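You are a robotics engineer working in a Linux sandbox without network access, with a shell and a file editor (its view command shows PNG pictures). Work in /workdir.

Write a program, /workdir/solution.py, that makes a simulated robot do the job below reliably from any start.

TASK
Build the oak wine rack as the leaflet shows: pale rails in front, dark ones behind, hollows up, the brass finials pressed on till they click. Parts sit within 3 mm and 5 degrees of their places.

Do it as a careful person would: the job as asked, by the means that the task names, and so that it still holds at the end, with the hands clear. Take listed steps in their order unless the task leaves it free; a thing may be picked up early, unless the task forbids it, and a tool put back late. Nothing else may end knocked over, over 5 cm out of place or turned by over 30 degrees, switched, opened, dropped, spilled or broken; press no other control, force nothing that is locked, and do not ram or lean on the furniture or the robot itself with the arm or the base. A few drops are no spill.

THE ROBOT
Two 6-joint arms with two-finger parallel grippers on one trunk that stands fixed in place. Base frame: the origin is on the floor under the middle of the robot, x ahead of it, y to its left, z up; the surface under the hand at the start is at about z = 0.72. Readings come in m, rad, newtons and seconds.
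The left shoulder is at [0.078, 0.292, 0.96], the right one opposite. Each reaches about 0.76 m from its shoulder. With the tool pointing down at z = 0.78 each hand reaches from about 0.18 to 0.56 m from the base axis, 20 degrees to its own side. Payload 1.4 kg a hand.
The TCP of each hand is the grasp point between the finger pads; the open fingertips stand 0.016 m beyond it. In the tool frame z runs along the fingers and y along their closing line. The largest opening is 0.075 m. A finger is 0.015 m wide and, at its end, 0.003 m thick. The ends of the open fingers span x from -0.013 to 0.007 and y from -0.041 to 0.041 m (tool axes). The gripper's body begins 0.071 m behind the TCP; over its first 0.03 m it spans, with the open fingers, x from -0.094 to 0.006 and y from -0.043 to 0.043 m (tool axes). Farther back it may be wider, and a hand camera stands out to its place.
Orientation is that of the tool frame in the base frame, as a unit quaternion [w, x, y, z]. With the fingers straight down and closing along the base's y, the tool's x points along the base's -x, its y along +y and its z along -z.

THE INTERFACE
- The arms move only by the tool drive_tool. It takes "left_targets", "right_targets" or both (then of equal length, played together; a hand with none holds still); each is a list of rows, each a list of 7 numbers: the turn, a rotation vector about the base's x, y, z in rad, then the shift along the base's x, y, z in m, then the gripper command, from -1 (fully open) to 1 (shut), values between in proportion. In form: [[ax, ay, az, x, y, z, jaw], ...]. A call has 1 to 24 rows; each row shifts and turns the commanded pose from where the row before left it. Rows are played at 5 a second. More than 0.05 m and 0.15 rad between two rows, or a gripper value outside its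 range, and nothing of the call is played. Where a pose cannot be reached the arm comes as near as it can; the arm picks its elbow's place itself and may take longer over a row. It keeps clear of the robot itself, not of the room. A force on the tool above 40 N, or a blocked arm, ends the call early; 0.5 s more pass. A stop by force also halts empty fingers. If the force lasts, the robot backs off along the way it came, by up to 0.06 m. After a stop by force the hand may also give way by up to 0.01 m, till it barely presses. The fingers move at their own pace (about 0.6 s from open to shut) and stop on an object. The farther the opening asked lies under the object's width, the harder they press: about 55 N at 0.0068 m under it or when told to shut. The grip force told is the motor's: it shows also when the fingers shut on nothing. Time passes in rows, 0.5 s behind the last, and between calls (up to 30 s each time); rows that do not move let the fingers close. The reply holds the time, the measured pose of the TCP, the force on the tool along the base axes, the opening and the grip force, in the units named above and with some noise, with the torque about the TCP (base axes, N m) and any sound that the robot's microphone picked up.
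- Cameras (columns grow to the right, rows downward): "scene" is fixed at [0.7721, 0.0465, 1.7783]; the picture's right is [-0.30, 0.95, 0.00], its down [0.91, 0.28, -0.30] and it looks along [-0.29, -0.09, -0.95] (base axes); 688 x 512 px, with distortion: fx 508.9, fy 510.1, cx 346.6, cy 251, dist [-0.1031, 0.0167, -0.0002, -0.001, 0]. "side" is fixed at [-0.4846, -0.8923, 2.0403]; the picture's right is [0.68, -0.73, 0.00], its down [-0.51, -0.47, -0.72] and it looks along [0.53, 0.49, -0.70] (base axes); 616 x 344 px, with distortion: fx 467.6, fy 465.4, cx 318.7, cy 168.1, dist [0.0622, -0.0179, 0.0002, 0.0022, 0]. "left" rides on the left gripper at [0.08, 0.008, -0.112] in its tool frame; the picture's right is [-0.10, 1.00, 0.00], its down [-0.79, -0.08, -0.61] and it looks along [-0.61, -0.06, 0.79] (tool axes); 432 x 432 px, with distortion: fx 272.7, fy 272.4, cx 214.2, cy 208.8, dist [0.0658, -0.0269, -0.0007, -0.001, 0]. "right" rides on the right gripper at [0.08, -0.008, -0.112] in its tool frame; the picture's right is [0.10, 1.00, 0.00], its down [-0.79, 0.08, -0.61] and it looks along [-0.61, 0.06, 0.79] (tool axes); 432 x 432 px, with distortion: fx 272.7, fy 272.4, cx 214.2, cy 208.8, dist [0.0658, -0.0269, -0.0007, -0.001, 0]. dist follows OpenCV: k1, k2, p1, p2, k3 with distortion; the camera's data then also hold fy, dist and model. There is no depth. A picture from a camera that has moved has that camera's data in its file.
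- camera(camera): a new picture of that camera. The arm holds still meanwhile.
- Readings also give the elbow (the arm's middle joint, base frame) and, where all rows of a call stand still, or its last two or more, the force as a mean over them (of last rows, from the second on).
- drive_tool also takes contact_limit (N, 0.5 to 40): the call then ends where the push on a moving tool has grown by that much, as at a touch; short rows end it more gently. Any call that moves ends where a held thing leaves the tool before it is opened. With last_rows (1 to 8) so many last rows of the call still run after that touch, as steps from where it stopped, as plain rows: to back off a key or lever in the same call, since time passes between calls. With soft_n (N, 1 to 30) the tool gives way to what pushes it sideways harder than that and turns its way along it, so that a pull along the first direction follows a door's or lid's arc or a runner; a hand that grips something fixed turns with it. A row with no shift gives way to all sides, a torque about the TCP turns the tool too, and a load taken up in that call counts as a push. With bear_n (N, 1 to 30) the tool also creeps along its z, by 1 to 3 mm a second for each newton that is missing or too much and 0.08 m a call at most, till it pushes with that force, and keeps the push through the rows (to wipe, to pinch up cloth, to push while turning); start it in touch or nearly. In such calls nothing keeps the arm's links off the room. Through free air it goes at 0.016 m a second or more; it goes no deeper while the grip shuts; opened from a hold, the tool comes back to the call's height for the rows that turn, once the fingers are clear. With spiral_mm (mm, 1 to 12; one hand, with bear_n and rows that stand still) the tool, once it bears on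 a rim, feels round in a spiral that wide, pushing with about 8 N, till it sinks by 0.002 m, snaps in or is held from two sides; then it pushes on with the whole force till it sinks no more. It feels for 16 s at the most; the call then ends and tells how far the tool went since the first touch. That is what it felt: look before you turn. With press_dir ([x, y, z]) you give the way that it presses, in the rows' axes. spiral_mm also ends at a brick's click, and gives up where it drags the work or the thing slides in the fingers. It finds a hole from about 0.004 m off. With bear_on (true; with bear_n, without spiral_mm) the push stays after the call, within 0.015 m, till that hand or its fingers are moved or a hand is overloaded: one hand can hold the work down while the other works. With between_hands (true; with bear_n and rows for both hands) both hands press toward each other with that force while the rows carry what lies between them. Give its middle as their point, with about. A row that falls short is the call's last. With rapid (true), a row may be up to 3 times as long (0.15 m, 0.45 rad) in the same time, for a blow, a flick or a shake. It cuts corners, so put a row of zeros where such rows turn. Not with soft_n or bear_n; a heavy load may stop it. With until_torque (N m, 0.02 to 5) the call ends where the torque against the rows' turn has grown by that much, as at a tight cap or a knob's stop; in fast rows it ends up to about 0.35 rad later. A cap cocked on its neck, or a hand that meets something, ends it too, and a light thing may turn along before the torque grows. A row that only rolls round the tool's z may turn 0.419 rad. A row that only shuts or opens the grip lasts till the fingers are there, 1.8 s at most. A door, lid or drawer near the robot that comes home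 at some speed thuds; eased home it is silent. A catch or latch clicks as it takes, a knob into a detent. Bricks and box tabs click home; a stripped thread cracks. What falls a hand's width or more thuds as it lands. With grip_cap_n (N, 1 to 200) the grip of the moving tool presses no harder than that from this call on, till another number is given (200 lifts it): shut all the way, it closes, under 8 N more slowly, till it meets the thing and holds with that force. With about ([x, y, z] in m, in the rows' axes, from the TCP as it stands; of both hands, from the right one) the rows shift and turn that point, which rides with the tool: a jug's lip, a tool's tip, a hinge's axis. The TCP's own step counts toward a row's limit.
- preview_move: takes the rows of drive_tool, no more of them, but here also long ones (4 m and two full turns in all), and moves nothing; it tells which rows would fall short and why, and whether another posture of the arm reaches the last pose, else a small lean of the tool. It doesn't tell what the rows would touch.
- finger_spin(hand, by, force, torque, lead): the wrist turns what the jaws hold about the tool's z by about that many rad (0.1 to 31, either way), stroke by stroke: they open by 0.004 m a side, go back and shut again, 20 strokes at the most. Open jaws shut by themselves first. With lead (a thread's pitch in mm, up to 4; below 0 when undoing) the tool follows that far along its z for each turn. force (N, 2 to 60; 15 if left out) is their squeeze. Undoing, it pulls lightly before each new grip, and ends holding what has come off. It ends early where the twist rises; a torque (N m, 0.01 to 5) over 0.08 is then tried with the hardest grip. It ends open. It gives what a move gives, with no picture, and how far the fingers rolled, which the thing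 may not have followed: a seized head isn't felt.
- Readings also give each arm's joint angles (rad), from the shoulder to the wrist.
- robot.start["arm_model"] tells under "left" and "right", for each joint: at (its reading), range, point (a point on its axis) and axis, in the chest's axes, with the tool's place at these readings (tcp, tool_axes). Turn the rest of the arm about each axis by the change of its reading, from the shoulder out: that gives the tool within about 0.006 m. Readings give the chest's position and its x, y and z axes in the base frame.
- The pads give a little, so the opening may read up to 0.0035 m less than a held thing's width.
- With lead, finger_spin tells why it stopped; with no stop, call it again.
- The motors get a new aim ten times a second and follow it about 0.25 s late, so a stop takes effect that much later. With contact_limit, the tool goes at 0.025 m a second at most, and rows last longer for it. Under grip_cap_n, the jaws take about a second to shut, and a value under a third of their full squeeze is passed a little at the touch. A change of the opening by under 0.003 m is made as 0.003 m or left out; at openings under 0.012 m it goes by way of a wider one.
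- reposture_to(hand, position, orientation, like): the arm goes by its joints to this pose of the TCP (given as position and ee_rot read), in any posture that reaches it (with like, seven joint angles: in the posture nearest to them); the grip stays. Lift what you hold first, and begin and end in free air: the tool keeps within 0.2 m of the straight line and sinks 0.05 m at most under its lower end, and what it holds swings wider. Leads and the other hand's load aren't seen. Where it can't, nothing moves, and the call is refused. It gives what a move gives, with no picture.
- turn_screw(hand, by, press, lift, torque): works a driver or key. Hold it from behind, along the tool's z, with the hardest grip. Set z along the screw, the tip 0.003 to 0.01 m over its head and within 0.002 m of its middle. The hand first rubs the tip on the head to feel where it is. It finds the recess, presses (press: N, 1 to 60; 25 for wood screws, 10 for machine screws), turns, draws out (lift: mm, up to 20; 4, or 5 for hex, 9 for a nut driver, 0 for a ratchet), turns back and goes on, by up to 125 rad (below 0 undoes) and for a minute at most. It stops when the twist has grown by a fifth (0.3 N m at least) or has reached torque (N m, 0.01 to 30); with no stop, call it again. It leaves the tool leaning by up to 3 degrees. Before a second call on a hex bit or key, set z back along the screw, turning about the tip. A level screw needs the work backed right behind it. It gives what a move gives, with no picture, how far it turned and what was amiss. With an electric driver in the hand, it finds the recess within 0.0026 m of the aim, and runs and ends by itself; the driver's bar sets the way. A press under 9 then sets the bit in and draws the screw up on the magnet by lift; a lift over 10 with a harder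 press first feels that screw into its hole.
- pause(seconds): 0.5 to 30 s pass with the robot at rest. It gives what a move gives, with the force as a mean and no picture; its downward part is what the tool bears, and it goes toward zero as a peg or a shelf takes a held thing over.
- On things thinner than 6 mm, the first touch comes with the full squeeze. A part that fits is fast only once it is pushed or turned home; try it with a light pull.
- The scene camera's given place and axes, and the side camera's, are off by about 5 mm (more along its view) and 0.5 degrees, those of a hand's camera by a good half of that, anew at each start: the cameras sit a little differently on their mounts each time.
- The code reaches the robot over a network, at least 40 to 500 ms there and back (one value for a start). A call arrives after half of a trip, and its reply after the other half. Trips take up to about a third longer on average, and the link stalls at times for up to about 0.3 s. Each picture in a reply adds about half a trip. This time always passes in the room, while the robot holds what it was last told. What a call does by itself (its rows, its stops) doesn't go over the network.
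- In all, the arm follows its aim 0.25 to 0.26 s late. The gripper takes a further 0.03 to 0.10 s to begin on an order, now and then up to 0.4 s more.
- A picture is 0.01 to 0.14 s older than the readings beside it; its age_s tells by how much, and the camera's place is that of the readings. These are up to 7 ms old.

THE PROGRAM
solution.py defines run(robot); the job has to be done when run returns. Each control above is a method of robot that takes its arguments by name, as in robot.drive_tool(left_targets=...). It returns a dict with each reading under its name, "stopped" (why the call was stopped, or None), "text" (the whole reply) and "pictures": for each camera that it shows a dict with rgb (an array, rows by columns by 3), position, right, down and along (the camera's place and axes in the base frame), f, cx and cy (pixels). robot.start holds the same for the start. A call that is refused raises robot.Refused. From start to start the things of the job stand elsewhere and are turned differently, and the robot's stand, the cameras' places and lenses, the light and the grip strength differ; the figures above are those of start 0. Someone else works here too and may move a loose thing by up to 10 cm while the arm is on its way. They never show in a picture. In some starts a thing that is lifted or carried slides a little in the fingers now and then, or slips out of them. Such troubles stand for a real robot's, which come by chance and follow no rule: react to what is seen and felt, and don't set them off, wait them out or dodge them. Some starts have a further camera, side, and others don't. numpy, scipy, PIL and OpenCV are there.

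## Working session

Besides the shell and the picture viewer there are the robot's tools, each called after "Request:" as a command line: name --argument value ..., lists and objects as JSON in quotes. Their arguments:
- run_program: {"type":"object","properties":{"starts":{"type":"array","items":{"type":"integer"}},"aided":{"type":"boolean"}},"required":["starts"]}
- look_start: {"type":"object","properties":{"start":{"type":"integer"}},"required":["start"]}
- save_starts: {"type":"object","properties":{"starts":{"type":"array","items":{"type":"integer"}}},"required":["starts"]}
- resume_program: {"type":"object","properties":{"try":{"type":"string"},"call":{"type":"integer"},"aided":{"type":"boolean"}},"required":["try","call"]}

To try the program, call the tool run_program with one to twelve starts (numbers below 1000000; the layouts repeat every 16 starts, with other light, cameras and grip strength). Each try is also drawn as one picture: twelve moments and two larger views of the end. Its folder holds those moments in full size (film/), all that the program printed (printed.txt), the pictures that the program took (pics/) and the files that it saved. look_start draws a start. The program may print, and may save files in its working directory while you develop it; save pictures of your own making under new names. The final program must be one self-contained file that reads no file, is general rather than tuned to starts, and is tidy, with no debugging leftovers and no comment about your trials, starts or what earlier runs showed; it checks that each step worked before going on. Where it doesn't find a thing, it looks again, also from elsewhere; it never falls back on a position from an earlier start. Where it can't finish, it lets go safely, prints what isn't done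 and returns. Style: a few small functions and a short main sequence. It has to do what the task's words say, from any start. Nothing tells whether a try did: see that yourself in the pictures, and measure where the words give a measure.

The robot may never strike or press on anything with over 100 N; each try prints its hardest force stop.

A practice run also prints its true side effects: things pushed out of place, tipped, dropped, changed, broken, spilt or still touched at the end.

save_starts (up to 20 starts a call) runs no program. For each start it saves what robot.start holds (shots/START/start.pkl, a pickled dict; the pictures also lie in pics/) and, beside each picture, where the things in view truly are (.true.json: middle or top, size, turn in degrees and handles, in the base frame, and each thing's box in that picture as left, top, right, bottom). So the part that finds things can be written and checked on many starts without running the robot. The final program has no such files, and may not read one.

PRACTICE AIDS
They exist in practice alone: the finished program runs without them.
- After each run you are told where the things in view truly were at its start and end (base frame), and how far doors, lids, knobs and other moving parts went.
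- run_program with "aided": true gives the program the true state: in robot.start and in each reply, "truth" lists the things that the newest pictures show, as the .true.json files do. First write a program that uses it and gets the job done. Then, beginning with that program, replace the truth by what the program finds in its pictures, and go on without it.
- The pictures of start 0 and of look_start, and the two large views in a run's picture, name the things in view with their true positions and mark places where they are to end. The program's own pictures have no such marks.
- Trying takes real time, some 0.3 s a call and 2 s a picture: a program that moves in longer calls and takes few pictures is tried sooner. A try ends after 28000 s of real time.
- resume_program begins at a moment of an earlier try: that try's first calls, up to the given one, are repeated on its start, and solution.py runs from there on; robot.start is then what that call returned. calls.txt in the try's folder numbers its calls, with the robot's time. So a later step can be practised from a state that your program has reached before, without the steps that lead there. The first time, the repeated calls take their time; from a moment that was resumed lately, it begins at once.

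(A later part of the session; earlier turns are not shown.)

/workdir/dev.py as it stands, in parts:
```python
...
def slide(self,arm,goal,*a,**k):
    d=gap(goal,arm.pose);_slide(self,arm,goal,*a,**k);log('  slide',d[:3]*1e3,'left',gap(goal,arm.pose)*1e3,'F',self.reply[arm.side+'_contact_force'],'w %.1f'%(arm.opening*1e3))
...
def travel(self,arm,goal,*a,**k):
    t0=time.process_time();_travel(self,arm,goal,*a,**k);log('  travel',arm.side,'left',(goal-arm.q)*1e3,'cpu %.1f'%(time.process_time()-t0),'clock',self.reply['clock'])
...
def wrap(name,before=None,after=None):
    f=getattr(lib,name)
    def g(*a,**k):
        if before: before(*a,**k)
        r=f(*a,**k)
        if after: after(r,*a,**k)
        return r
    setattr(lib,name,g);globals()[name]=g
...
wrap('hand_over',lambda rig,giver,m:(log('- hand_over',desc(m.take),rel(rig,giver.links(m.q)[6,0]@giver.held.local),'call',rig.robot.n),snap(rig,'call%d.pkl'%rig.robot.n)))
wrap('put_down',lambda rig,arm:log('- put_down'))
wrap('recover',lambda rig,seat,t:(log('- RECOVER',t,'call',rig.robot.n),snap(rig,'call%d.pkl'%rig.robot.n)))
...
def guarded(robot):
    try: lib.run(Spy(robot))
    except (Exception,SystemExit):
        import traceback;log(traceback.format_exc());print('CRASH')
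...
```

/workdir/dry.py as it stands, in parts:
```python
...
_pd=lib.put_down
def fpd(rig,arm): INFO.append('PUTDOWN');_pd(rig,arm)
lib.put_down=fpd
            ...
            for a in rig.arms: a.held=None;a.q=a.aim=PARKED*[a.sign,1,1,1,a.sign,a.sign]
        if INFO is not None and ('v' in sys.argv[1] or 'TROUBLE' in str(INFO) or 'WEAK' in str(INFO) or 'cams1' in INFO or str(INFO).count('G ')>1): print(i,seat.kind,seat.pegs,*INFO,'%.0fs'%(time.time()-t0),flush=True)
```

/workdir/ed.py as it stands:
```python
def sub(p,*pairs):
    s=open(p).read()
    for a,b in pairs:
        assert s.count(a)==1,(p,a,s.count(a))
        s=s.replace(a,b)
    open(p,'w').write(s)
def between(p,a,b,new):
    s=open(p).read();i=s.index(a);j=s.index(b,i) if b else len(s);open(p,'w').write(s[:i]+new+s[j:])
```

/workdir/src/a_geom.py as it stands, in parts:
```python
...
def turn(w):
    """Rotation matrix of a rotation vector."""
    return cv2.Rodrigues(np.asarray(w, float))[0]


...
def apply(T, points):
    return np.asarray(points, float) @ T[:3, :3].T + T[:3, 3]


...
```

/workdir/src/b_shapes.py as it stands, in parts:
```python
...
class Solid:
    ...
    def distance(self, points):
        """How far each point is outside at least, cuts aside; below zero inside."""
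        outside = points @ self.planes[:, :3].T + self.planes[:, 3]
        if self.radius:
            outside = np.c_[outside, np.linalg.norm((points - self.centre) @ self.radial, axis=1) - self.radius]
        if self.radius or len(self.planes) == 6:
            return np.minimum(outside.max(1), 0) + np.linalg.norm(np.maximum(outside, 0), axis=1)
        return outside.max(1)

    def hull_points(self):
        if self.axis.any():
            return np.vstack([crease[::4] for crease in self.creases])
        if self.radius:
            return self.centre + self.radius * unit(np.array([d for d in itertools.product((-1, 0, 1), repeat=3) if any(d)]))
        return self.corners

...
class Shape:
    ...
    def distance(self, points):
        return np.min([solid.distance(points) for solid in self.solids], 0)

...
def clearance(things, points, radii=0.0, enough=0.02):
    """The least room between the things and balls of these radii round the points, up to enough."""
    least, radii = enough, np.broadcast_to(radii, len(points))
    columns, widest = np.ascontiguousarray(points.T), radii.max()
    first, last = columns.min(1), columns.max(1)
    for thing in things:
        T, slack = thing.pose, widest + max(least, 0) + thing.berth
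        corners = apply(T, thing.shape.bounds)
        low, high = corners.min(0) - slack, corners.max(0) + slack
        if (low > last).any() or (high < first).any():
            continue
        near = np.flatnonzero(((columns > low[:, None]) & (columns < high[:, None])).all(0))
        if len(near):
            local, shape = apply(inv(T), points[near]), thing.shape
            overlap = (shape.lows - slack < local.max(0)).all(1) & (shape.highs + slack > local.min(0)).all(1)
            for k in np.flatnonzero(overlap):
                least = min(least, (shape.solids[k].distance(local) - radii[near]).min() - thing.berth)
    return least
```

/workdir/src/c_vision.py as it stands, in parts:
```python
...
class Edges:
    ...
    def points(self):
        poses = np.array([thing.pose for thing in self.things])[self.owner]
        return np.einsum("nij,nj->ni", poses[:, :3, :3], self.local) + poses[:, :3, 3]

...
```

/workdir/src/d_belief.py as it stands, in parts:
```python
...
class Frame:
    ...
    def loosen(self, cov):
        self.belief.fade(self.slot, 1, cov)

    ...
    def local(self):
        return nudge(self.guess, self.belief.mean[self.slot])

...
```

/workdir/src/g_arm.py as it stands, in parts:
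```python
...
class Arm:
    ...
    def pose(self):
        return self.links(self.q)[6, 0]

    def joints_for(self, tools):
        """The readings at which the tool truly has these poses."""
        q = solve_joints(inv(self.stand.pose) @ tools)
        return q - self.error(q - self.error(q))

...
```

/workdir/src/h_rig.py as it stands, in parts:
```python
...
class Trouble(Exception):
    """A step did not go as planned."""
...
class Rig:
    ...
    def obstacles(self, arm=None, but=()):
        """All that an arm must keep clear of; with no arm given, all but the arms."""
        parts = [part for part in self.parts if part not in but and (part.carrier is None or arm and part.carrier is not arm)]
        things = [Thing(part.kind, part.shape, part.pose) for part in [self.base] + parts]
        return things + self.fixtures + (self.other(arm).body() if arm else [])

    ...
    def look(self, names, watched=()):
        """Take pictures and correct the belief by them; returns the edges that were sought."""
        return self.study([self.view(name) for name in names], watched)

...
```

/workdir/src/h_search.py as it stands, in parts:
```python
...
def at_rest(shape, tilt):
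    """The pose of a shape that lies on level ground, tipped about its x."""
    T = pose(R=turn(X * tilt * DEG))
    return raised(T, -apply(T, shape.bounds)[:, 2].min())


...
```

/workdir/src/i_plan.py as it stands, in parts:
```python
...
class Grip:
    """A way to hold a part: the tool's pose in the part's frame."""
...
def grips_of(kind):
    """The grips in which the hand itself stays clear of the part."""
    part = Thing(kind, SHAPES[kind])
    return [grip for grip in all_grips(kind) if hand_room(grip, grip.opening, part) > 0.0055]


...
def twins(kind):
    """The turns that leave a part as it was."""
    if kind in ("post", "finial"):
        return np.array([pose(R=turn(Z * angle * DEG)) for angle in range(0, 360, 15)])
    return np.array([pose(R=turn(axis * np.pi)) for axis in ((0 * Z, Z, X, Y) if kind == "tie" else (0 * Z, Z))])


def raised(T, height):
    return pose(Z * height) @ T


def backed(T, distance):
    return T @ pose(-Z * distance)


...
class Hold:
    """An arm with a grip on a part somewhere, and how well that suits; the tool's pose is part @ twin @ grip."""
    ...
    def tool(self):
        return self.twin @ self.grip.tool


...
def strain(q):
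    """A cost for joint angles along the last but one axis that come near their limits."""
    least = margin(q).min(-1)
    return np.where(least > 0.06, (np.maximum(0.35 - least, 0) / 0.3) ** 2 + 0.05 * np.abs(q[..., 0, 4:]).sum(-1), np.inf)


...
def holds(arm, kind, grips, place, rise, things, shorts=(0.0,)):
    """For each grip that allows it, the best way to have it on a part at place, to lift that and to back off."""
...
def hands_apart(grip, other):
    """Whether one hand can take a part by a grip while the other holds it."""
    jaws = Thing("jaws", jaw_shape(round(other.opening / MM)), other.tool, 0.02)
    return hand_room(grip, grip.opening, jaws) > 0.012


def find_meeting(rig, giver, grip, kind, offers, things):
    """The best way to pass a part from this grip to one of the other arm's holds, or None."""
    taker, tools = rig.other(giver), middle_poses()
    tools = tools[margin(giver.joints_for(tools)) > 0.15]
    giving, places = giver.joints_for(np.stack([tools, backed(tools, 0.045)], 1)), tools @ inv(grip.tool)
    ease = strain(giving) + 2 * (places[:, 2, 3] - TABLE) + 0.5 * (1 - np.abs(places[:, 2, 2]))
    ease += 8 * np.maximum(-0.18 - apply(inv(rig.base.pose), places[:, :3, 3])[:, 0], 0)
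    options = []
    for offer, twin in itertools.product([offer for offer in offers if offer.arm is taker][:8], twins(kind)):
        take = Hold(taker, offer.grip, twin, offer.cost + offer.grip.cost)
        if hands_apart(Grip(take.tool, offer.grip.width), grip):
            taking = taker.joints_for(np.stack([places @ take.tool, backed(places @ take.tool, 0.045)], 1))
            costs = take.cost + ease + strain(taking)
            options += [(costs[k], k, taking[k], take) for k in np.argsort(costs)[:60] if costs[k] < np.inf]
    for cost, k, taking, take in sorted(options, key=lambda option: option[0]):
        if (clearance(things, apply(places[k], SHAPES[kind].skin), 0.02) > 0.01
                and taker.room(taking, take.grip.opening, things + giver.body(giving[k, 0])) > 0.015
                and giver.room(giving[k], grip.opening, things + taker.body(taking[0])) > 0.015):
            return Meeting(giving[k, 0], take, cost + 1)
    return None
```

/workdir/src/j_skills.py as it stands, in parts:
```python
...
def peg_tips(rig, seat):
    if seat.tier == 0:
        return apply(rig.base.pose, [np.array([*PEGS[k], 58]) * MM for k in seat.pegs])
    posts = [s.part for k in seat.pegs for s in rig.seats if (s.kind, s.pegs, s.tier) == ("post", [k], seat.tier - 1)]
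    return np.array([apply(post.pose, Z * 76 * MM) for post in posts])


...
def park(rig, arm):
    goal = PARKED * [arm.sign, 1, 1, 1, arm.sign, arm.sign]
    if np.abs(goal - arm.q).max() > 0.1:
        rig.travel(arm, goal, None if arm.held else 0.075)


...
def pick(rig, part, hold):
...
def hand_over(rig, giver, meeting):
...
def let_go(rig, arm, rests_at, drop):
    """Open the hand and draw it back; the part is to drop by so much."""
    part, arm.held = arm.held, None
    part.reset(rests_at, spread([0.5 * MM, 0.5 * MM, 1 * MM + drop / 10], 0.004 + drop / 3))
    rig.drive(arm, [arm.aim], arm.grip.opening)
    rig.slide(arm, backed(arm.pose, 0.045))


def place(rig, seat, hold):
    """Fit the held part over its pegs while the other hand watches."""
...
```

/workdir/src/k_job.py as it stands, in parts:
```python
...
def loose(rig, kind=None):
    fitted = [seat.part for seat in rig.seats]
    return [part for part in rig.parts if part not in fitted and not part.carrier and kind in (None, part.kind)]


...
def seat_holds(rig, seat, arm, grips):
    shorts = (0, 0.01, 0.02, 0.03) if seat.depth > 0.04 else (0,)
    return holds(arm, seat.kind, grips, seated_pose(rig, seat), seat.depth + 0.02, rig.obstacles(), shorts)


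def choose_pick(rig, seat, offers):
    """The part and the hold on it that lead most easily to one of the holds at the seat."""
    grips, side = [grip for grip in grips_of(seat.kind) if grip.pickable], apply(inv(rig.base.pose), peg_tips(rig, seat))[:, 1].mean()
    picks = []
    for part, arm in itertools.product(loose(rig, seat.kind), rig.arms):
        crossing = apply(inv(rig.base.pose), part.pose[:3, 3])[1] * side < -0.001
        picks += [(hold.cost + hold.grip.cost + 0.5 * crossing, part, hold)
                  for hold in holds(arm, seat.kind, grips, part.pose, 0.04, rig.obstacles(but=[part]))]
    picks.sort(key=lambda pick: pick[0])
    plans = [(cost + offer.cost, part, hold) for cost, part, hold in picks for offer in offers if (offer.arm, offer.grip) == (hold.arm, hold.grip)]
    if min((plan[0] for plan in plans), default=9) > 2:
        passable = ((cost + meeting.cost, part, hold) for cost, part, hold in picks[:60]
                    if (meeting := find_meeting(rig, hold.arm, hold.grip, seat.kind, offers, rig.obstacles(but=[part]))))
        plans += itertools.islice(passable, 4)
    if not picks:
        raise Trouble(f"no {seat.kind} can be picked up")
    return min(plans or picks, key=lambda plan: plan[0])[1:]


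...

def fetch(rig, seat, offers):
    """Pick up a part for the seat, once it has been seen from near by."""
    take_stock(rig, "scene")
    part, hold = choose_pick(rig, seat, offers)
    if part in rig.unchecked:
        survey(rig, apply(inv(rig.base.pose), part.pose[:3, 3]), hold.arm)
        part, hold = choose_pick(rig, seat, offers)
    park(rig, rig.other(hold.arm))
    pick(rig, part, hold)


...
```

```bash
cd /workdir && python - <<'E'
from ed import *
between('src/i_plan.py','    options = []\n    for offer, twin','    for cost, k, taking, take in sorted','''    takes = (Hold(taker, offer.grip, twin, offer.cost + offer.grip.cost) for offer in offers if offer.arm is taker for twin in twins(kind)[:4])
    options = []
    for take in itertools.islice((take for take in takes if hands_apart(Grip(take.tool, take.grip.width), grip)), 14):
        taking = taker.joints_for(np.stack([places @ take.tool, backed(places @ take.tool, 0.045)], 1))
        costs = take.cost + ease + strain(taking)
        options += [(costs[k], k, taking[k], take) for k in np.argsort(costs)[:60] if costs[k] < np.inf]
''')
between('src/k_job.py','def choose_pick(','def fetch(','''def through_cost(hold, offers):
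    """What it costs to go on to the seat without changing this hold."""
    return min((offer.cost for offer in offers if (offer.arm, offer.grip) == (hold.arm, hold.grip)), default=9)


def picks_at(rig, part, place, grips):
    things = rig.obstacles(but=[part])
    return [hold for arm in rig.arms for hold in holds(arm, part.kind, [grip for grip in grips if grip.pickable], place, 0.04, things)]


def choose_pick(rig, seat, offers):
    """The part and the hold on it that lead most easily to one of the holds at the seat."""
    side, picks = apply(inv(rig.base.pose), peg_tips(rig, seat))[:, 1].mean(), []
    for part in loose(rig, seat.kind):
        crossing = apply(inv(rig.base.pose), part.pose[:3, 3])[1] * side < -0.001
        picks += [(hold.cost + hold.grip.cost + 0.5 * crossing, part, hold) for hold in picks_at(rig, part, part.pose, grips_of(part.kind))]
    if not picks:
        raise Trouble(f"no {seat.kind} can be picked up")
    picks.sort(key=lambda pick: pick[0])
    plans = [(cost + through_cost(hold, offers), part, hold) for cost, part, hold in picks]
    if min(plan[0] for plan in plans) > 2:
        passable = ((cost + meeting.cost, part, hold) for cost, part, hold in picks[:60]
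                    if (meeting := find_meeting(rig, hold.arm, hold.grip, seat.kind, offers, rig.obstacles(but=[part]))))
        plans += itertools.islice(passable, 6)
    return min(plans, key=lambda plan: plan[0])[1:]


def deliver(rig, seat, arm, offers):
    """Bring the held part to its seat, by way of the other hand where that is easier; else lay it down more handily."""
    for passes in range(3):
        grip, other = Grip(inv(arm.held.local), arm.grip.width, 0, arm.grip.pickable), rig.other(arm)
        own = seat_holds(rig, seat, arm, [grip])
        park(rig, other)
        meeting = None if own and own[0].cost < 1.5 else find_meeting(rig, arm, grip, seat.kind, offers, rig.obstacles())
        if own and not (meeting and meeting.cost < own[0].cost and not passes):
            return place(rig, seat, own[0])
        if not meeting and not passes:
            detours = [Hold(other, way, None, 0) for way in grips_of(seat.kind) if way.pickable and way.tool[2, 2] < -0.5]
            meeting = find_meeting(rig, arm, grip, seat.kind, rig.random.permutation(detours), rig.obstacles())
        if not meeting:
            break
        hand_over(rig, arm, meeting)
        arm = other
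    put_down(rig, arm, offers)


def free_places(rig, part):
    """Poses in which a part could rest on the mat clear of all else, in random order."""
    things = rig.obstacles()
    grid = itertools.product(np.arange(-0.19, 0.11, 0.02), np.arange(-0.34, 0.35, 0.02), range(0, 360, 45), RESTS[part.kind])
    for x, y, yaw, tilt in rig.random.permutation(list(grid)):
        T = pose([x, y, 0], turn(Z * yaw * DEG)) @ at_rest(part.shape, tilt)
        on_mat = (np.abs(apply(T, part.shape.bounds)[:, :2] + [0.045, 0]) < [0.16, 0.36]).all()
        if on_mat and clearance(things, apply(rig.base.pose @ raised(T, 0.02), part.shape.skin)) > 0.019:
            yield rig.base.pose @ T


def put_down(rig, arm, offers=()):
    """Lay the held part on the mat, if possible so that it can be picked up for one of the offered holds."""
    part, things = arm.held, rig.obstacles()
    grip, wanted = Grip(inv(part.local), arm.grip.width, 0, arm.grip.pickable), list({offer.grip: 0 for offer in offers})
    places = ((T, hold) for T in free_places(rig, part) for hold in holds(arm, part.kind, [grip], T, 0.04, things, (0, 0.005, 0.015, 0.03)))
    options = [(hold.cost - T[2, 2] + min((again.cost + through_cost(again, offers) for again in picks_at(rig, part, T, wanted)), default=9), T, hold)
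               for T, hold in itertools.islice(places, 30)]
    if not options:
        raise Trouble(f"there is no room to put the {part.kind} down")
    _, T, hold = min(options, key=lambda option: option[0])
    rig.travel(arm, arm.joints_for(raised(T, 0.04) @ hold.tool))
    rig.look([arm.side], [part])
    rig.slide(arm, raised(T, hold.short - 0.001) @ hold.twin @ inv(part.local), 0.04, free=False)
    let_go(rig, arm, T @ hold.twin, hold.short)
    part.loosen(RESTING)


''')
sub('dry.py',("def fpd(rig,arm): INFO.append('PUTDOWN');_pd(rig,arm)","def fpd(rig,arm,*a): INFO.append('PUTDOWN');_pd(rig,arm,*a)"),(" or 'WEAK' in str(INFO)",""))
sub('dev.py',("wrap('put_down',lambda rig,arm:log","wrap('put_down',lambda rig,arm,*a:log"))
E
(OMP_NUM_THREADS=1 timeout 570 python dry.py l 14 3 2 13 > v/dry0.txt 2>&1 &  OMP_NUM_THREADS=1 timeout 570 python dry.py l 15 1 6 7 0 > v/dry1.txt 2>&1; wait); cat v/dry0.txt v/dry1.txt | sed 's/press.*//'
```

```text
== 14 [0.42 0.01 0.74]
12 dark rail [0, 1] 3 G r p[0 0 9] z[ 0.6  0.  -0.8] y[0. 1. 0.] c0.41 s0 3 2 G l p[90  0  9] z[-0.8  0.  -0.6] y[0. 1. 0.] c0.58 s0 2 P c0.13 s0 4 2 cams2 16s
17 finial [1] G r p[ 9  0 -3] z[-1.   0.   0.3] y[0. 1. 0.] c0.59 s0 PUTDOWN 4 3 4 G l p[10  0 -1] z[-1.  0. -0.] y[-0. -1. -0.] c0.41 s0 P c0.14 s0 4 cams2 
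18 finial [2] G l p[-9  0 -2] z[1.  0.  0.1] y[-0. -1. -0.] c0.52 s0 PUTDOWN 5 3 3 G r p[10  0 -1] z[-1.  0. -0.] y[-0. -1. -0.] c0.41 s0 P c0.15 s0 3 cams2 
19 finial [3] 2 G l p[ 9  0 -3] z[-1.   0.   0.3] y[0. 1. 0.] c0.59 s0 PUTDOWN 2 G l p[10  0 -1] z[-1.  0. -0.] y[-0. -1. -0.] c0.46 s0 P c0.15 s0 6 cams2 
== 3 [ 0.52 -0.14  0.74]
0 dark rail [0, 1] G r p[0 0 9] z[ 0.6  0.  -0.8] y[0. 1. 0.] c0.41 s0 3 2 G l p[-90  -4   4] z[ 0.8  0.4 -0.4] y[0.  0.7 0.7] c1.29 s0 P c0.74 s30 3 cams2 18s
6 dark rail [0, 1] 3 G r p[0 0 9] z[ 0.  0. -1.] y[0. 1. 0.] c0.35 s0 3 3 G l p[90  0  9] z[-1.   0.  -0.1] y[-0. -1. -0.] c0.62 s0 P c0.17 s0 3 cams2 7s
12 dark rail [0, 1] 3 G r p[0 0 9] z[ 0.  0. -1.] y[0. 1. 0.] c0.35 s0 3 2 G l p[90  0  9] z[-1.   0.  -0.1] y[-0. -1. -0.] c0.62 s0 3 P c0.17 s0 3 cams2 10s
19 finial [3] 3 G r p[-7  0  9] z[ 0.6  0.  -0.8] y[-0. -1. -0.] c0.58 s0 P c0.73 s0 3 cams1 
== 2 [0.57 0.01 0.74]
0 dark rail [0, 1] 2 G r p[0 0 9] z[ 0.6  0.  -0.8] y[0. 1. 0.] c0.42 s0 2 G l p[-90  -4   4] z[ 0.4  0.7 -0.7] y[-0.  -0.7 -0.7] c1.35 s0 2 P c0.80 s30 2 cams2 13s
== 15 [ 0.47 -0.04  0.74]
12 dark rail [0, 1] 2 G r p[0 0 9] z[ 0.6  0.  -0.8] y[0. 1. 0.] c0.41 s0 4 G l p[90  0  9] z[-0.9  0.  -0.4] y[-0. -1. -0.] c0.56 s0 2 P c0.11 s0 2 cams2 11s
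18 finial [2] 2 G r p[-10   0  -1] z[1. 0. 0.] y[-0. -1. -0.] c0.40 s0 PUTDOWN 3 4 2 G l p[-10   0  -1] z[1. 0. 0.] y[0. 1. 0.] c0.46 s0 P c0.05 s0 3 cams2 
19 finial [3] G r p[10  0 -1] z[-1.  0. -0.] y[0. 1. 0.] c0.41 s0 PUTDOWN 2 G r p[9 0 1] z[-1.   0.  -0.3] y[-0. -1. -0.] c0.64 s0 P c0.06 s0 3 2 cams2 
== 1 [ 0.52 -0.04  0.74]
0 dark rail [0, 1] 2 G r p[0 0 9] z[-0.6  0.  -0.8] y[-0. -1. -0.] c0.41 s0 2 2 G l p[-90  -4   4] z[ 0.8  0.4 -0.4] y[0.  0.7 0.7] c1.31 s0 P c0.76 s30 2 2 cams2 21s
6 dark rail [0, 1] 2 G r p[0 0 9] z[-0.6  0.  -0.8] y[-0. -1. -0.] c0.41 s0 3 2 G l p[90  0  9] z[-1.   0.  -0.3] y[-0. -1. -0.] c0.68 s0 2 P c0.23 s0 3 cams2 9s
12 dark rail [0, 1] 3 G r p[0 0 9] z[ 0.  0. -1.] y[0. 1. 0.] c0.35 s0 2 4 G l p[90  0  9] z[-1.   0.  -0.1] y[-0. -1. -0.] c1.14 s0 P c0.69 s0 4 cams2 11s
== 6 [0.52 0.01 0.74]
0 dark rail [0, 1] 2 G r p[0 0 9] z[ 0.6  0.  -0.8] y[0. 1. 0.] c0.43 s0 2 2 G l p[-90  -4   4] z[ 0.8  0.4 -0.4] y[0.  0.7 0.7] c1.32 s0 P c0.77 s30 2 2 cams2 18s
6 dark rail [0, 1] 3 G r p[0 0 9] z[ 0.6  0.  -0.8] y[0. 1. 0.] c0.41 s0 5 2 G l p[-90  -4   4] z[ 0.8  0.4 -0.4] y[0.  0.7 0.7] c1.20 s0 2 P c0.65 s20 4 2 cams2 13s
12 dark rail [0, 1] 3 G r p[0 0 9] z[-0.6  0.  -0.8] y[-0. -1. -0.] c0.42 s0 3 2 G l p[-90  -4   4] z[ 0.4  0.7 -0.7] y[-0.  -0.7 -0.7] c1.24 s0 2 P c0.69 s20 4 cams2 14s
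```

```bash
cd /workdir && python - <<'E'
from ed import *
sub('src/k_job.py',("picks += [(hold.cost + hold.grip.cost + 0.5 * crossing, part, hold)","picks += [(hold.cost + 0.5 * crossing, part, hold)"),
("plans = [(cost + through_cost(hold, offers), part, hold)","plans = [(cost + hold.grip.cost + through_cost(hold, offers), part, hold)"),
('''        passable = ((cost + meeting.cost, part, hold) for cost, part, hold in picks[:60]
''','''        distinct = {(hold.arm, hold.grip): (cost, part, hold) for cost, part, hold in reversed(picks)}
        passable = ((cost + meeting.cost, part, hold) for cost, part, hold in sorted(distinct.values(), key=lambda pick: pick[0])[:30]
'''))
E
(OMP_NUM_THREADS=1 timeout 570 python -m cProfile -o v/prof dry.py s 2 > v/dry0.txt 2>&1 &  OMP_NUM_THREADS=1 timeout 570 python dry.py d 1 6 3 14 > v/dry1.txt 2>&1; wait); cat v/dry0.txt v/dry1.txt | sed 's/press.*//'; python -c "
import pstats;pstats.Stats('v/prof').sort_stats('cumtime').print_stats(32)" | cut -c1-130 | tail -38
```

```text
== 2 [0.57 0.01 0.74]
0 dark rail [0, 1] 2 G r p[90  0  9] z[-0.8  0.  -0.6] y[-0. -1. -0.] c0.25 s0 4 2 G l p[ 0 -4  4] z[ 0.5  0.6 -0.6] y[0.  0.7 0.7] c0.83 s0 P c0.73 s30 2 cams2 17s
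6 dark rail [0, 1] 3 G r p[90  0  9] z[-0.8  0.  -0.6] y[-0. -1. -0.] c0.26 s0 3 2 G l p[ 0 -4  4] z[ 0.5  0.6 -0.6] y[0.  0.7 0.7] c0.17 s0 P c0.07 s0 3 cams2 14s
12 dark rail [0, 1] 4 G r p[90  0  9] z[-0.8  0.  -0.6] y[-0. -1. -0.] c0.27 s0 4 G l p[ 0 -4  4] z[ 0.5  0.6 -0.6] y[0.  0.7 0.7] c0.17 s0 2 P c0.07 s0 3 cams2 14s
== 1 [ 0.52 -0.04  0.74]
0 dark rail [0, 1] 2 G r p[90  0  9] z[-0.8  0.  -0.6] y[-0. -1. -0.] c0.39 s0 2 2 G l p[ 0 -4  4] z[ 0.5  0.6 -0.6] y[0.  0.7 0.7] c0.82 s0 P c0.72 s30 2 cams2 12s
6 dark rail [0, 1] 2 G r p[90  0  9] z[-0.7  0.  -0.7] y[-0. -1. -0.] c0.35 s0 2 2 G l p[ 0 -6  0] z[0.4 0.9 0. ] y[0. 0. 1.] c0.49 s0 2 P c0.39 s0 2 cams2 7s
12 dark rail [0, 1] 2 G r p[90  0  9] z[-0.7  0.  -0.7] y[-0. -1. -0.] c0.35 s0 3 2 G l p[ 0 -6  0] z[0.4 0.9 0. ] y[0. 0. 1.] c0.19 s0 2 P c0.09 s0 2 cams2 6s
== 6 [0.52 0.01 0.74]
0 dark rail [0, 1] 2 G l p[90  0  9] z[-0.8  0.  -0.6] y[-0. -1. -0.] c0.32 s0 3 2 G r p[ 0 -4  4] z[-0.5  0.6 -0.6] y[-0.  -0.7 -0.7] c0.82 s0 2 P c0.72 s30 2 cams2 13s
6 dark rail [0, 1] 3 G r p[90  0  9] z[-0.8  0.  -0.6] y[-0. -1. -0.] c0.41 s0 3 G l p[ 0 -4  4] z[ 0.5  0.6 -0.6] y[0.  0.7 0.7] c0.17 s0 2 P c0.07 s0 2 cams2 8s
12 dark rail [0, 1] 2 G r p[90  0  9] z[-0.7  0.  -0.7] y[-0. -1. -0.] c0.35 s0 4 G l p[ 0 -4  4] z[ 0.3  0.7 -0.7] y[-0.  -0.7 -0.7] c0.53 s0 2 P c0.43 s0 4 cams2 12s
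== 3 [ 0.52 -0.14  0.74]
0 dark rail [0, 1] 2 G r p[90  0  9] z[-0.8  0.  -0.6] y[-0. -1. -0.] c0.28 s0 3 G l p[ 0 -4  4] z[ 0.5  0.6 -0.6] y[0.  0.7 0.7] c0.82 s0 2 P c0.72 s30 2 cams2 9s
6 dark rail [0, 1] 2 G r p[90  0  9] z[-0.8  0.  -0.6] y[-0. -1. -0.] c0.40 s0 4 2 G l p[ 0 -4  4] z[ 0.6  0.6 -0.6] y[0.  0.7 0.7] c0.16 s0 2 P c0.06 s0 4 cams2 11s
12 dark rail [0, 1] 2 G r p[90  0  9] z[-0.7  0.  -0.7] y[-0. -1. -0.] c0.35 s0 3 2 G l p[0 6 0] z[-0.4 -0.9  0. ] y[0. 0. 1.] c0.20 s0 2 P c0.10 s0 2 cams2 5s
== 14 [0.42 0.01 0.74]
12 dark rail [0, 1] 2 G r p[0 0 9] z[ 0.6  0.  -0.8] y[0. 1. 0.] c0.41 s0 4 2 G l p[90  0  9] z[-0.8  0.  -0.6] y[0. 1. 0.] c0.58 s0 2 P c0.13 s0 4 2 cams2 16s
   Ordered by: cumulative time
   List reduced from 2426 to 32 due to restriction <32>

   ncalls  tottime  percall  cumtime  percall filename:lineno(function)
    395/1    0.005    0.000  163.235  163.235 {built-in method builtins.exec}
        1    0.002    0.002  163.235  163.235 dry.py:1(<module>)
       20    0.000    0.000  162.597    8.130 /workdir/src/k_job.py:159(work_on)
    42198    2.071    0.000  134.230    0.003 /workdir/src/g_arm.py:97(room)
    94296   21.302    0.000  124.888    0.001 /workdir/src/b_shapes.py:191(clearance)
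       20    0.002    0.000   98.134    4.907 /workdir/src/k_job.py:148(fetch)
      185    1.008    0.005   85.444    0.462 /workdir/src/i_plan.py:99(holds)
       20    0.011    0.001   80.387    4.019 /workdir/src/k_job.py:83(choose_pick)
       61    0.045    0.001   64.796    1.062 /workdir/src/k_job.py:78(picks_at)
 12268746   56.021    0.000   56.021    0.000 {method 'reduce' of 'numpy.ufunc' objects}
   507577   11.704    0.000   47.559    0.000 /workdir/src/b_shapes.py:63(distance)
       20    0.001    0.000   41.460    2.073 /workdir/src/k_job.py:101(deliver)
       98    0.003    0.000   37.698    0.385 /workdir/src/h_rig.py:169(travel)
 1070/920    0.001    0.000   37.154    0.040 {built-in method builtins.next}
      198    0.002    0.000   37.153    0.188 /workdir/src/h_rig.py:181(<genexpr>)
      100    0.223    0.002   37.151    0.372 /workdir/src/h_rig.py:25(find_path)
     4772    0.102    0.000   36.531    0.008 /workdir/src/h_rig.py:176(free)
       20    0.001    0.000   32.816    1.641 dry.py:28(fplace)
       20    0.006    0.000   32.815    1.641 /workdir/src/j_skills.py:188(place)
  3391856    1.404    0.000   30.357    0.000 {method 'max' of 'numpy.ndarray' objects}
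       20    0.432    0.022   21.645    1.082 /workdir/src/j_skills.py:116(watch)
19001/9187    0.024    0.000   21.634    0.002 {built-in method builtins.sorted}
     2110    0.001    0.000   21.615    0.010 /workdir/src/k_job.py:162(<genexpr>)
       63    0.012    0.000   20.756    0.329 /workdir/src/k_job.py:68(seat_holds)
       28    0.162    0.006   16.099    0.575 /workdir/src/i_plan.py:143(find_meeting)
       21    0.005    0.000   15.536    0.740 /workdir/src/k_job.py:95(<genexpr>)
  3254238    1.339    0.000   14.832    0.000 {method 'min' of 'numpy.ndarray' objects}
       20    0.001    0.000   14.577    0.729 /workdir/src/j_skills.py:83(pick)
  2681187   11.374    0.000   11.863    0.000 /workdir/src/a_geom.py:47(apply)
```

```bash
cd /workdir && python - <<'E'
from ed import *
between('src/b_shapes.py','        outside = points @ self.planes','    def hull_points','''        outside = self.planes[:, :3] @ points.T + self.planes[:, 3:]
        if self.radius:
            outside = np.vstack([outside, np.linalg.norm(self.radial @ (points - self.centre).T, axis=0) - self.radius])
        if self.radius or len(self.planes) == 6:
            return np.minimum(outside.max(0), 0) + np.linalg.norm(np.maximum(outside, 0), axis=0)
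        return outside.max(0)

''')
sub('src/b_shapes.py',('''            local, shape = apply(inv(T), points[near]), thing.shape
            overlap = (shape.lows - slack < local.max(0)).all(1) & (shape.highs + slack > local.min(0)).all(1)
            for k in np.flatnonzero(overlap):
                least = min(least, (shape.solids[k].distance(local) - radii[near]).min() - thing.berth)
''','''            local, shape = T[:3, :3].T @ (columns[:, near] - T[:3, 3:]), thing.shape
            overlap = (shape.lows - slack < local.max(1)).all(1) & (shape.highs + slack > local.min(1)).all(1)
            for k in np.flatnonzero(overlap):
                least = min(least, (shape.solids[k].distance(local.T) - radii[near]).min() - thing.berth)
'''))
E
time OMP_NUM_THREADS=1 python dry.py d 6; df -h /workdir | tail -1; du -sh runs; free -m; cat > solution.py <<'E'
import sys;sys.path.insert(0,'/workdir')
from dev import *
def run(robot): guarded(robot)
E
```

```text
== 6 [0.52 0.01 0.74]
0 dark rail [0, 1] 2 G l p[90  0  9] z[-0.8  0.  -0.6] y[-0. -1. -0.] c0.32 s0 3 2 G r p[ 0 -4  4] z[-0.5  0.6 -0.6] y[-0.  -0.7 -0.7] c0.82 s0 2 P c0.72 s30 2 cams2 8s
6 dark rail [0, 1] 3 G r p[90  0  9] z[-0.8  0.  -0.6] y[-0. -1. -0.] c0.41 s0 3 G l p[ 0 -4  4] z[ 0.5  0.6 -0.6] y[0.  0.7 0.7] c0.17 s0 2 P c0.07 s0 2 cams2 6s
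12 dark rail [0, 1] 2 G r p[90  0  9] z[-0.7  0.  -0.7] y[-0. -1. -0.] c0.35 s0 4 G l p[ 0 -4  4] z[ 0.3  0.7 -0.7] y[-0.  -0.7 -0.7] c0.53 s0 2 P c0.43 s0 4 cams2 7s
/dev/vda        252G  3.9G   78G   5% /
2.3G	runs
               total        used        free      shared  buff/cache   available
Mem:            3984         356        3550          13         302        3628
Swap:              0           0           0
real	0m20.824s
user	0m20.124s
sys	0m0.279s
```

Request:
run_program --starts '[2,3,30,5,9,13]' --aided true

```text
start 2: the program ran to its end; ended at 2054 s after 969 calls; force stops 0; side effects: wine rack finial2 is still touched; picture: runs/018_start2/film.png
truly, at the start (base frame, m): pale neck rail middle [0.55, 0.19, 0.75], turned 0.0 degrees; dark bottle rail middle [0.55, -0.17, 0.75], turned 0.0 degrees; turned post middle [0.65, 0.362, 0.793], turned -90.0 degrees; turned post middle [0.588, 0.362, 0.793], turned -90.0 degrees; turned post middle [0.526, 0.362, 0.793], turned -90.0 degrees; turned post middle [0.464, 0.362, 0.793], turned -90.0 degrees; pale neck rail middle [0.55, 0.246, 0.75], turned 0.0 degrees; dark bottle rail middle [0.55, -0.226, 0.75], turned 0.0 degrees; turned post middle [0.65, -0.342, 0.793], turned -90.0 degrees; turned post middle [0.588, -0.342, 0.793], turned -90.0 degrees; turned post middle [0.526, -0.342, 0.793], turned -90.0 degrees; turned post middle [0.464, -0.342, 0.793], turned -90.0 degrees; pale neck rail middle [0.55, 0.302, 0.75], turned 0.0 degrees; dark bottle rail middle [0.55, -0.282, 0.75], turned 0.0 degrees; side tie middle [0.407, 0.12, 0.751], turned 0.0 degrees; side tie middle [0.407, -0.1, 0.751], turned 0.0 degrees
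truly, at the end (base frame, m): pale neck rail middle [0.49, 0.009, 0.766], turned -90.0 degrees; dark bottle rail middle [0.651, 0.009, 0.95], turned 90.0 degrees; turned post middle [0.491, 0.12, 0.925], turned -121.0 degrees; turned post middle [0.651, 0.119, 0.925], turned -101.0 degrees; turned post middle [0.491, 0.12, 0.833], turned -121.0 degrees; turned post middle [0.651, 0.119, 0.833], turned -120.0 degrees; pale neck rail middle [0.491, 0.01, 0.858], turned -90.0 degrees; dark bottle rail middle [0.651, 0.009, 0.858], turned 90.0 degrees; turned post middle [0.49, -0.101, 0.925], turned -77.0 degrees; turned post middle [0.65, -0.101, 0.925], turned -79.0 degrees; turned post middle [0.49, -0.101, 0.833], turned -59.0 degrees; turned post middle [0.65, -0.101, 0.833], turned -59.0 degrees; pale neck rail middle [0.49, 0.009, 0.95], turned -90.0 degrees; dark bottle rail middle [0.65, 0.009, 0.766], turned 90.0 degrees; side tie middle [0.571, 0.119, 0.966], turned 90.0 degrees; side tie middle [0.57, -0.101, 0.966], turned -90.0 degrees
dark rail, tier 3: the dark rail has not gone over its pegs
finial, tier 3: the finial is not seen where it should be
finial, tier 3: the finial does not go over its pegs
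finial, tier 3: the finial does not go over its pegs
finial, tier 3: the finial does not go over its pegs
CRASH

start 3: the program ran to its end; ended at 1597 s after 966 calls; force stops 0; side effects: none; picture: runs/018_start3/film.png
truly, at the start (base frame, m): pale neck rail middle [0.5, 0.04, 0.75], turned 0.0 degrees; dark bottle rail middle [0.5, -0.32, 0.75], turned 0.0 degrees; turned post middle [0.6, 0.212, 0.793], turned -90.0 degrees; turned post middle [0.538, 0.212, 0.793], turned -90.0 degrees; turned post middle [0.476, 0.212, 0.793], turned -90.0 degrees; turned post middle [0.414, 0.212, 0.793], turned -90.0 degrees; pale neck rail middle [0.5, 0.096, 0.75], turned 0.0 degrees; dark bottle rail middle [0.5, -0.376, 0.75], turned 0.0 degrees; turned post middle [0.6, -0.492, 0.793], turned -90.0 degrees; turned post middle [0.538, -0.492, 0.793], turned -90.0 degrees; turned post middle [0.476, -0.492, 0.793], turned -90.0 degrees; turned post middle [0.414, -0.492, 0.793], turned -90.0 degrees; pale neck rail middle [0.5, 0.152, 0.75], turned 0.0 degrees; dark bottle rail middle [0.5, -0.432, 0.75], turned 0.0 degrees; side tie middle [0.357, -0.03, 0.751], turned 0.0 degrees; side tie middle [0.357, -0.25, 0.751], turned 0.0 degrees
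truly, at the end (base frame, m): pale neck rail middle [0.44, -0.141, 0.766], turned -90.0 degrees; dark bottle rail middle [0.6, -0.14, 0.95], turned 90.0 degrees; turned post middle [0.44, -0.03, 0.925], turned -120.0 degrees; turned post middle [0.6, -0.03, 0.925], turned -107.0 degrees; turned post middle [0.44, -0.03, 0.833], turned -122.0 degrees; turned post middle [0.6, -0.03, 0.833], turned -108.0 degrees; pale neck rail middle [0.44, -0.14, 0.95], turned -90.0 degrees; dark bottle rail middle [0.6, -0.14, 0.858], turned 90.0 degrees; turned post middle [0.44, -0.25, 0.925], turned -60.0 degrees; turned post middle [0.44, -0.25, 0.833], turned -60.0 degrees; turned post middle [0.6, -0.25, 0.925], turned -59.0 degrees; turned post middle [0.6, -0.25, 0.833], turned -45.0 degrees; pale neck rail middle [0.441, -0.14, 0.858], turned -90.0 degrees; dark bottle rail middle [0.6, -0.14, 0.766], turned 90.0 degrees; side tie middle [0.52, -0.03, 0.966], turned 90.0 degrees; side tie middle [0.52, -0.249, 0.966], turned -90.0 degrees
finial, tier 3: the finial has not gone over its pegs
The rack is built.

start 30: the program ran to its end; ended at 347 s after 183 calls; force stops 0; side effects: none; picture: runs/018_start30/film.png
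truly, at the start (base frame, m): pale neck rail middle [0.4, 0.19, 0.75], turned 0.0 degrees; dark bottle rail middle [0.4, -0.17, 0.75], turned 0.0 degrees; turned post middle [0.5, 0.362, 0.793], turned -90.0 degrees; turned post middle [0.438, 0.362, 0.793], turned -90.0 degrees; turned post middle [0.376, 0.362, 0.793], turned -90.0 degrees; turned post middle [0.314, 0.362, 0.793], turned -90.0 degrees; pale neck rail middle [0.4, 0.246, 0.75], turned 0.0 degrees; dark bottle rail middle [0.4, -0.226, 0.75], turned 0.0 degrees; turned post middle [0.5, -0.342, 0.793], turned -90.0 degrees; turned post middle [0.438, -0.342, 0.793], turned -90.0 degrees; turned post middle [0.376, -0.342, 0.793], turned -90.0 degrees; turned post middle [0.314, -0.342, 0.793], turned -90.0 degrees; pale neck rail middle [0.4, 0.302, 0.75], turned 0.0 degrees; dark bottle rail middle [0.4, -0.282, 0.75], turned 0.0 degrees; side tie middle [0.257, 0.12, 0.751], turned 0.0 degrees; side tie middle [0.257, -0.1, 0.751], turned 0.0 degrees
truly, at the end (base frame, m): pale neck rail middle [0.34, 0.01, 0.766], turned -90.0 degrees; dark bottle rail middle [0.4, -0.17, 0.75], turned 0.0 degrees; turned post middle [0.5, 0.362, 0.793], turned -90.0 degrees; turned post middle [0.438, 0.362, 0.793], turned -90.0 degrees; turned post middle [0.376, 0.362, 0.793], turned -90.0 degrees; turned post middle [0.5, 0.119, 0.833], turned -136.0 degrees; pale neck rail middle [0.4, 0.246, 0.75], turned 0.0 degrees; dark bottle rail middle [0.5, 0.009, 0.766], turned 90.0 degrees; turned post middle [0.5, -0.342, 0.793], turned -90.0 degrees; turned post middle [0.438, -0.342, 0.793], turned -90.0 degrees; turned post middle [0.376, -0.342, 0.793], turned -90.0 degrees; turned post middle [0.314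, -0.342, 0.793], turned -90.0 degrees; pale neck rail middle [0.4, 0.302, 0.75], turned 0.0 degrees; dark bottle rail middle [0.4, -0.282, 0.75], turned 0.0 degrees; side tie middle [0.257, 0.12, 0.751], turned 0.0 degrees; side tie middle [0.257, -0.1, 0.751], turned 0.0 degrees
post, tier 1: the hand does not get round the post
post, tier 1: the hand does not get round the post
post, tier 1: the hand does not get round the post
post, tier 1: the hand does not get round the post
post, tier 1: the hand does not get round the post
CRASH

start 5: the program ran to its end; ended at 1354 s after 784 calls; force stops 0; side effects: none; picture: runs/018_start5/film.png
truly, at the start (base frame, m): pale neck rail middle [0.45, 0.04, 0.75], turned 0.0 degrees; dark bottle rail middle [0.45, -0.32, 0.75], turned 0.0 degrees; turned post middle [0.55, 0.212, 0.793], turned -90.0 degrees; turned post middle [0.488, 0.212, 0.793], turned -90.0 degrees; turned post middle [0.426, 0.212, 0.793], turned -90.0 degrees; turned post middle [0.364, 0.212, 0.793], turned -90.0 degrees; pale neck rail middle [0.45, 0.096, 0.75], turned 0.0 degrees; dark bottle rail middle [0.45, -0.376, 0.75], turned 0.0 degrees; turned post middle [0.55, -0.492, 0.793], turned -90.0 degrees; turned post middle [0.488, -0.492, 0.793], turned -90.0 degrees; turned post middle [0.426, -0.492, 0.793], turned -90.0 degrees; turned post middle [0.364, -0.492, 0.793], turned -90.0 degrees; pale neck rail middle [0.45, 0.152, 0.75], turned 0.0 degrees; dark bottle rail middle [0.45, -0.432, 0.75], turned 0.0 degrees; side tie middle [0.307, -0.03, 0.751], turned 0.0 degrees; side tie middle [0.307, -0.25, 0.751], turned 0.0 degrees
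truly, at the end (base frame, m): pale neck rail middle [0.39, -0.14, 0.858], turned 90.0 degrees; dark bottle rail middle [0.55, -0.14, 0.766], turned -90.0 degrees; turned post middle [0.39, -0.031, 0.925], turned -124.0 degrees; turned post middle [0.55, -0.03, 0.925], turned -105.0 degrees; turned post middle [0.39, -0.03, 0.833], turned -120.0 degrees; turned post middle [0.55, -0.031, 0.833], turned -105.0 degrees; pale neck rail middle [0.39, -0.141, 0.766], turned -90.0 degrees; dark bottle rail middle [0.55, -0.14, 0.858], turned 90.0 degrees; turned post middle [0.39, -0.251, 0.925], turned -62.0 degrees; turned post middle [0.55, -0.25, 0.925], turned -61.0 degrees; turned post middle [0.55, -0.25, 0.833], turned -60.0 degrees; turned post middle [0.39, -0.25, 0.833], turned -44.0 degrees; pale neck rail middle [0.389, -0.141, 0.95], turned 90.0 degrees; dark bottle rail middle [0.55, -0.14, 0.95], turned 90.0 degrees; side tie middle [0.47, -0.031, 0.966], turned 90.0 degrees; side tie middle [0.47, -0.251, 0.966], turned -90.0 degrees
The rack is built.

start 9: the program ran to its end; ended at 1439 s after 917 calls; force stops 0; side effects: none; picture: runs/018_start9/film.png
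truly, at the start (base frame, m): pale neck rail middle [0.45, 0.14, 0.75], turned 0.0 degrees; dark bottle rail middle [0.45, -0.22, 0.75], turned 0.0 degrees; turned post middle [0.55, 0.312, 0.793], turned -90.0 degrees; turned post middle [0.488, 0.312, 0.793], turned -90.0 degrees; turned post middle [0.426, 0.312, 0.793], turned -90.0 degrees; turned post middle [0.364, 0.312, 0.793], turned -90.0 degrees; pale neck rail middle [0.45, 0.196, 0.75], turned 0.0 degrees; dark bottle rail middle [0.45, -0.276, 0.75], turned 0.0 degrees; turned post middle [0.55, -0.392, 0.793], turned -90.0 degrees; turned post middle [0.488, -0.392, 0.793], turned -90.0 degrees; turned post middle [0.426, -0.392, 0.793], turned -90.0 degrees; turned post middle [0.364, -0.392, 0.793], turned -90.0 degrees; pale neck rail middle [0.45, 0.252, 0.75], turned 0.0 degrees; dark bottle rail middle [0.45, -0.332, 0.75], turned 0.0 degrees; side tie middle [0.307, 0.07, 0.751], turned 0.0 degrees; side tie middle [0.307, -0.15, 0.751], turned 0.0 degrees
truly, at the end (base frame, m): pale neck rail middle [0.39, -0.04, 0.766], turned -90.0 degrees; dark bottle rail middle [0.551, -0.04, 0.858], turned -90.0 degrees; turned post middle [0.39, 0.07, 0.833], turned -121.0 degrees; turned post middle [0.39, 0.07, 0.925], turned -120.0 degrees; turned post middle [0.55, 0.07, 0.833], turned -101.0 degrees; turned post middle [0.55, 0.07, 0.925], turned -119.0 degrees; pale neck rail middle [0.39, -0.04, 0.858], turned -90.0 degrees; dark bottle rail middle [0.55, -0.041, 0.766], turned 90.0 degrees; turned post middle [0.39, -0.15, 0.925], turned -60.0 degrees; turned post middle [0.55, -0.15, 0.925], turned -60.0 degrees; turned post middle [0.39, -0.15, 0.833], turned -43.0 degrees; turned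 post middle [0.55, -0.15, 0.833], turned -58.0 degrees; pale neck rail middle [0.39, -0.04, 0.95], turned -90.0 degrees; dark bottle rail middle [0.55, -0.04, 0.95], turned 90.0 degrees; side tie middle [0.47, 0.07, 0.966], turned 90.0 degrees; side tie middle [0.47, -0.15, 0.966], turned -90.0 degrees
dark rail, tier 2: the hand does not get round the dark rail
dark rail, tier 2: the dark rail does not go over its pegs
The rack is built.

start 13: the program ran to its end; ended at 1128 s after 634 calls; force stops 0; side effects: none; picture: runs/018_start13/film.png
truly, at the start (base frame, m): pale neck rail middle [0.5, 0.24, 0.75], turned 0.0 degrees; dark bottle rail middle [0.5, -0.12, 0.75], turned 0.0 degrees; turned post middle [0.6, 0.412, 0.793], turned -90.0 degrees; turned post middle [0.538, 0.412, 0.793], turned -90.0 degrees; turned post middle [0.476, 0.412, 0.793], turned -90.0 degrees; turned post middle [0.414, 0.412, 0.793], turned -90.0 degrees; pale neck rail middle [0.5, 0.296, 0.75], turned 0.0 degrees; dark bottle rail middle [0.5, -0.176, 0.75], turned 0.0 degrees; turned post middle [0.6, -0.292, 0.793], turned -90.0 degrees; turned post middle [0.538, -0.292, 0.793], turned -90.0 degrees; turned post middle [0.476, -0.292, 0.793], turned -90.0 degrees; turned post middle [0.414, -0.292, 0.793], turned -90.0 degrees; pale neck rail middle [0.5, 0.352, 0.75], turned 0.0 degrees; dark bottle rail middle [0.5, -0.232, 0.75], turned 0.0 degrees; side tie middle [0.357, 0.17, 0.751], turned 0.0 degrees; side tie middle [0.357, -0.05, 0.751], turned 0.0 degrees
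truly, at the end (base frame, m): pale neck rail middle [0.44, 0.059, 0.766], turned -90.0 degrees; dark bottle rail middle [0.6, 0.06, 0.858], turned -90.0 degrees; turned post middle [0.44, 0.17, 0.925], turned -125.0 degrees; turned post middle [0.44, 0.17, 0.833], turned -119.0 degrees; turned post middle [0.6, 0.17, 0.833], turned -121.0 degrees; turned post middle [0.6, 0.17, 0.925], turned -121.0 degrees; pale neck rail middle [0.44, 0.06, 0.858], turned -90.0 degrees; dark bottle rail middle [0.6, 0.059, 0.766], turned -90.0 degrees; turned post middle [0.44, -0.05, 0.925], turned -60.0 degrees; turned post middle [0.601, -0.05, 0.925], turned -61.0 degrees; turned post middle [0.44, -0.05, 0.833], turned -60.0 degrees; turned post middle [0.6, -0.05, 0.833], turned -60.0 degrees; pale neck rail middle [0.44, 0.061, 0.95], turned -90.0 degrees; dark bottle rail middle [0.601, 0.06, 0.95], turned 90.0 degrees; side tie middle [0.357, 0.17, 0.751], turned 0.0 degrees; side tie middle [0.357, -0.05, 0.751], turned 0.0 degrees
tie, tier 3: the hand does not get round the tie
tie, tier 3: the hand does not get round the tie
tie, tier 3: the hand does not get round the tie
tie, tier 3: the hand does not get round the tie
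tie, tier 3: the hand does not get round the tie
CRASH
```

```bash
cd /workdir; for d in runs/018*; do echo "#### $d"; grep -E 'RECOVER|LOSE|STOP|HEARD|Traceback|Error|leave|put_down' $d/log.txt | cut -c1-200; done
```

```text
#### runs/018_start13
- RECOVER the hand does not get round the tie call 590
- RECOVER the hand does not get round the tie call 600
- RECOVER the hand does not get round the tie call 610
- RECOVER the hand does not get round the tie call 620
- RECOVER the hand does not get round the tie call 630
Traceback (most recent call last):
Traceback (most recent call last):
#### runs/018_start2
- RECOVER the dark rail has not gone over its pegs call 558
- RECOVER the finial is not seen where it should be call 777
  LOSE finial [ 81 109 249] tilt0 yaw-15
- RECOVER the finial does not go over its pegs call 873
- RECOVER the finial does not go over its pegs call 920
- RECOVER the finial does not go over its pegs call 965
Traceback (most recent call last):
Traceback (most recent call last):
#### runs/018_start3
- RECOVER the finial has not gone over its pegs call 747
   HEARD drive_tool snap call 780 F [1.3, 0.2, 1.5] [-2.4, -1.2, -0.8]
   HEARD drive_tool snap call 873 F [-0.7, -0.2, 0.6] [-1.3, -0.4, 1.0]
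   HEARD drive_tool snap call 920 F [1.8, 0.1, 0.8] [0.0, 0.6, 1.3]
   HEARD drive_tool snap call 963 F [1.7, 0.0, 0.6] [-0.3, 0.4, -0.6]
- leave call 965 clock 1593.5 09:45:10
#### runs/018_start30
- RECOVER the hand does not get round the post call 139
- RECOVER the hand does not get round the post call 150
- RECOVER the hand does not get round the post call 161
- RECOVER the hand does not get round the post call 171
- RECOVER the hand does not get round the post call 181
Traceback (most recent call last):
Traceback (most recent call last):
#### runs/018_start5
   HEARD drive_tool snap call 660 F [0.7, 0.0, -0.3] [-0.3, -0.6, -1.4]
   HEARD drive_tool snap call 701 F [2.0, 0.9, 0.3] [-2.3, -0.6, -2.5]
   HEARD drive_tool snap call 742 F [0.2, -0.3, 0.3] [0.6, 1.1, 1.9]
   HEARD drive_tool snap call 781 F [0.9, -0.3, 0.2] [-0.3, -1.2, 0.7]
- leave call 783 clock 1349.5 09:38:19
#### runs/018_start9
- RECOVER the hand does not get round the dark rail call 240
- RECOVER the dark rail does not go over its pegs call 309
   HEARD drive_tool snap call 758 F [3.4, -0.3, 1.8] [0.4, -0.4, 0.8]
   HEARD drive_tool snap call 805 F [1.0, 0.7, 0.6] [0.6, -0.7, 0.4]
   HEARD drive_tool snap call 877 F [-1.6, 0.4, -0.3] [-0.2, 0.1, 0.0]
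   HEARD drive_tool snap call 914 F [-0.1, 0.3, 0.6] [0.8, 0.3, 2.0]
- leave call 916 clock 1435.3 09:41:21
```

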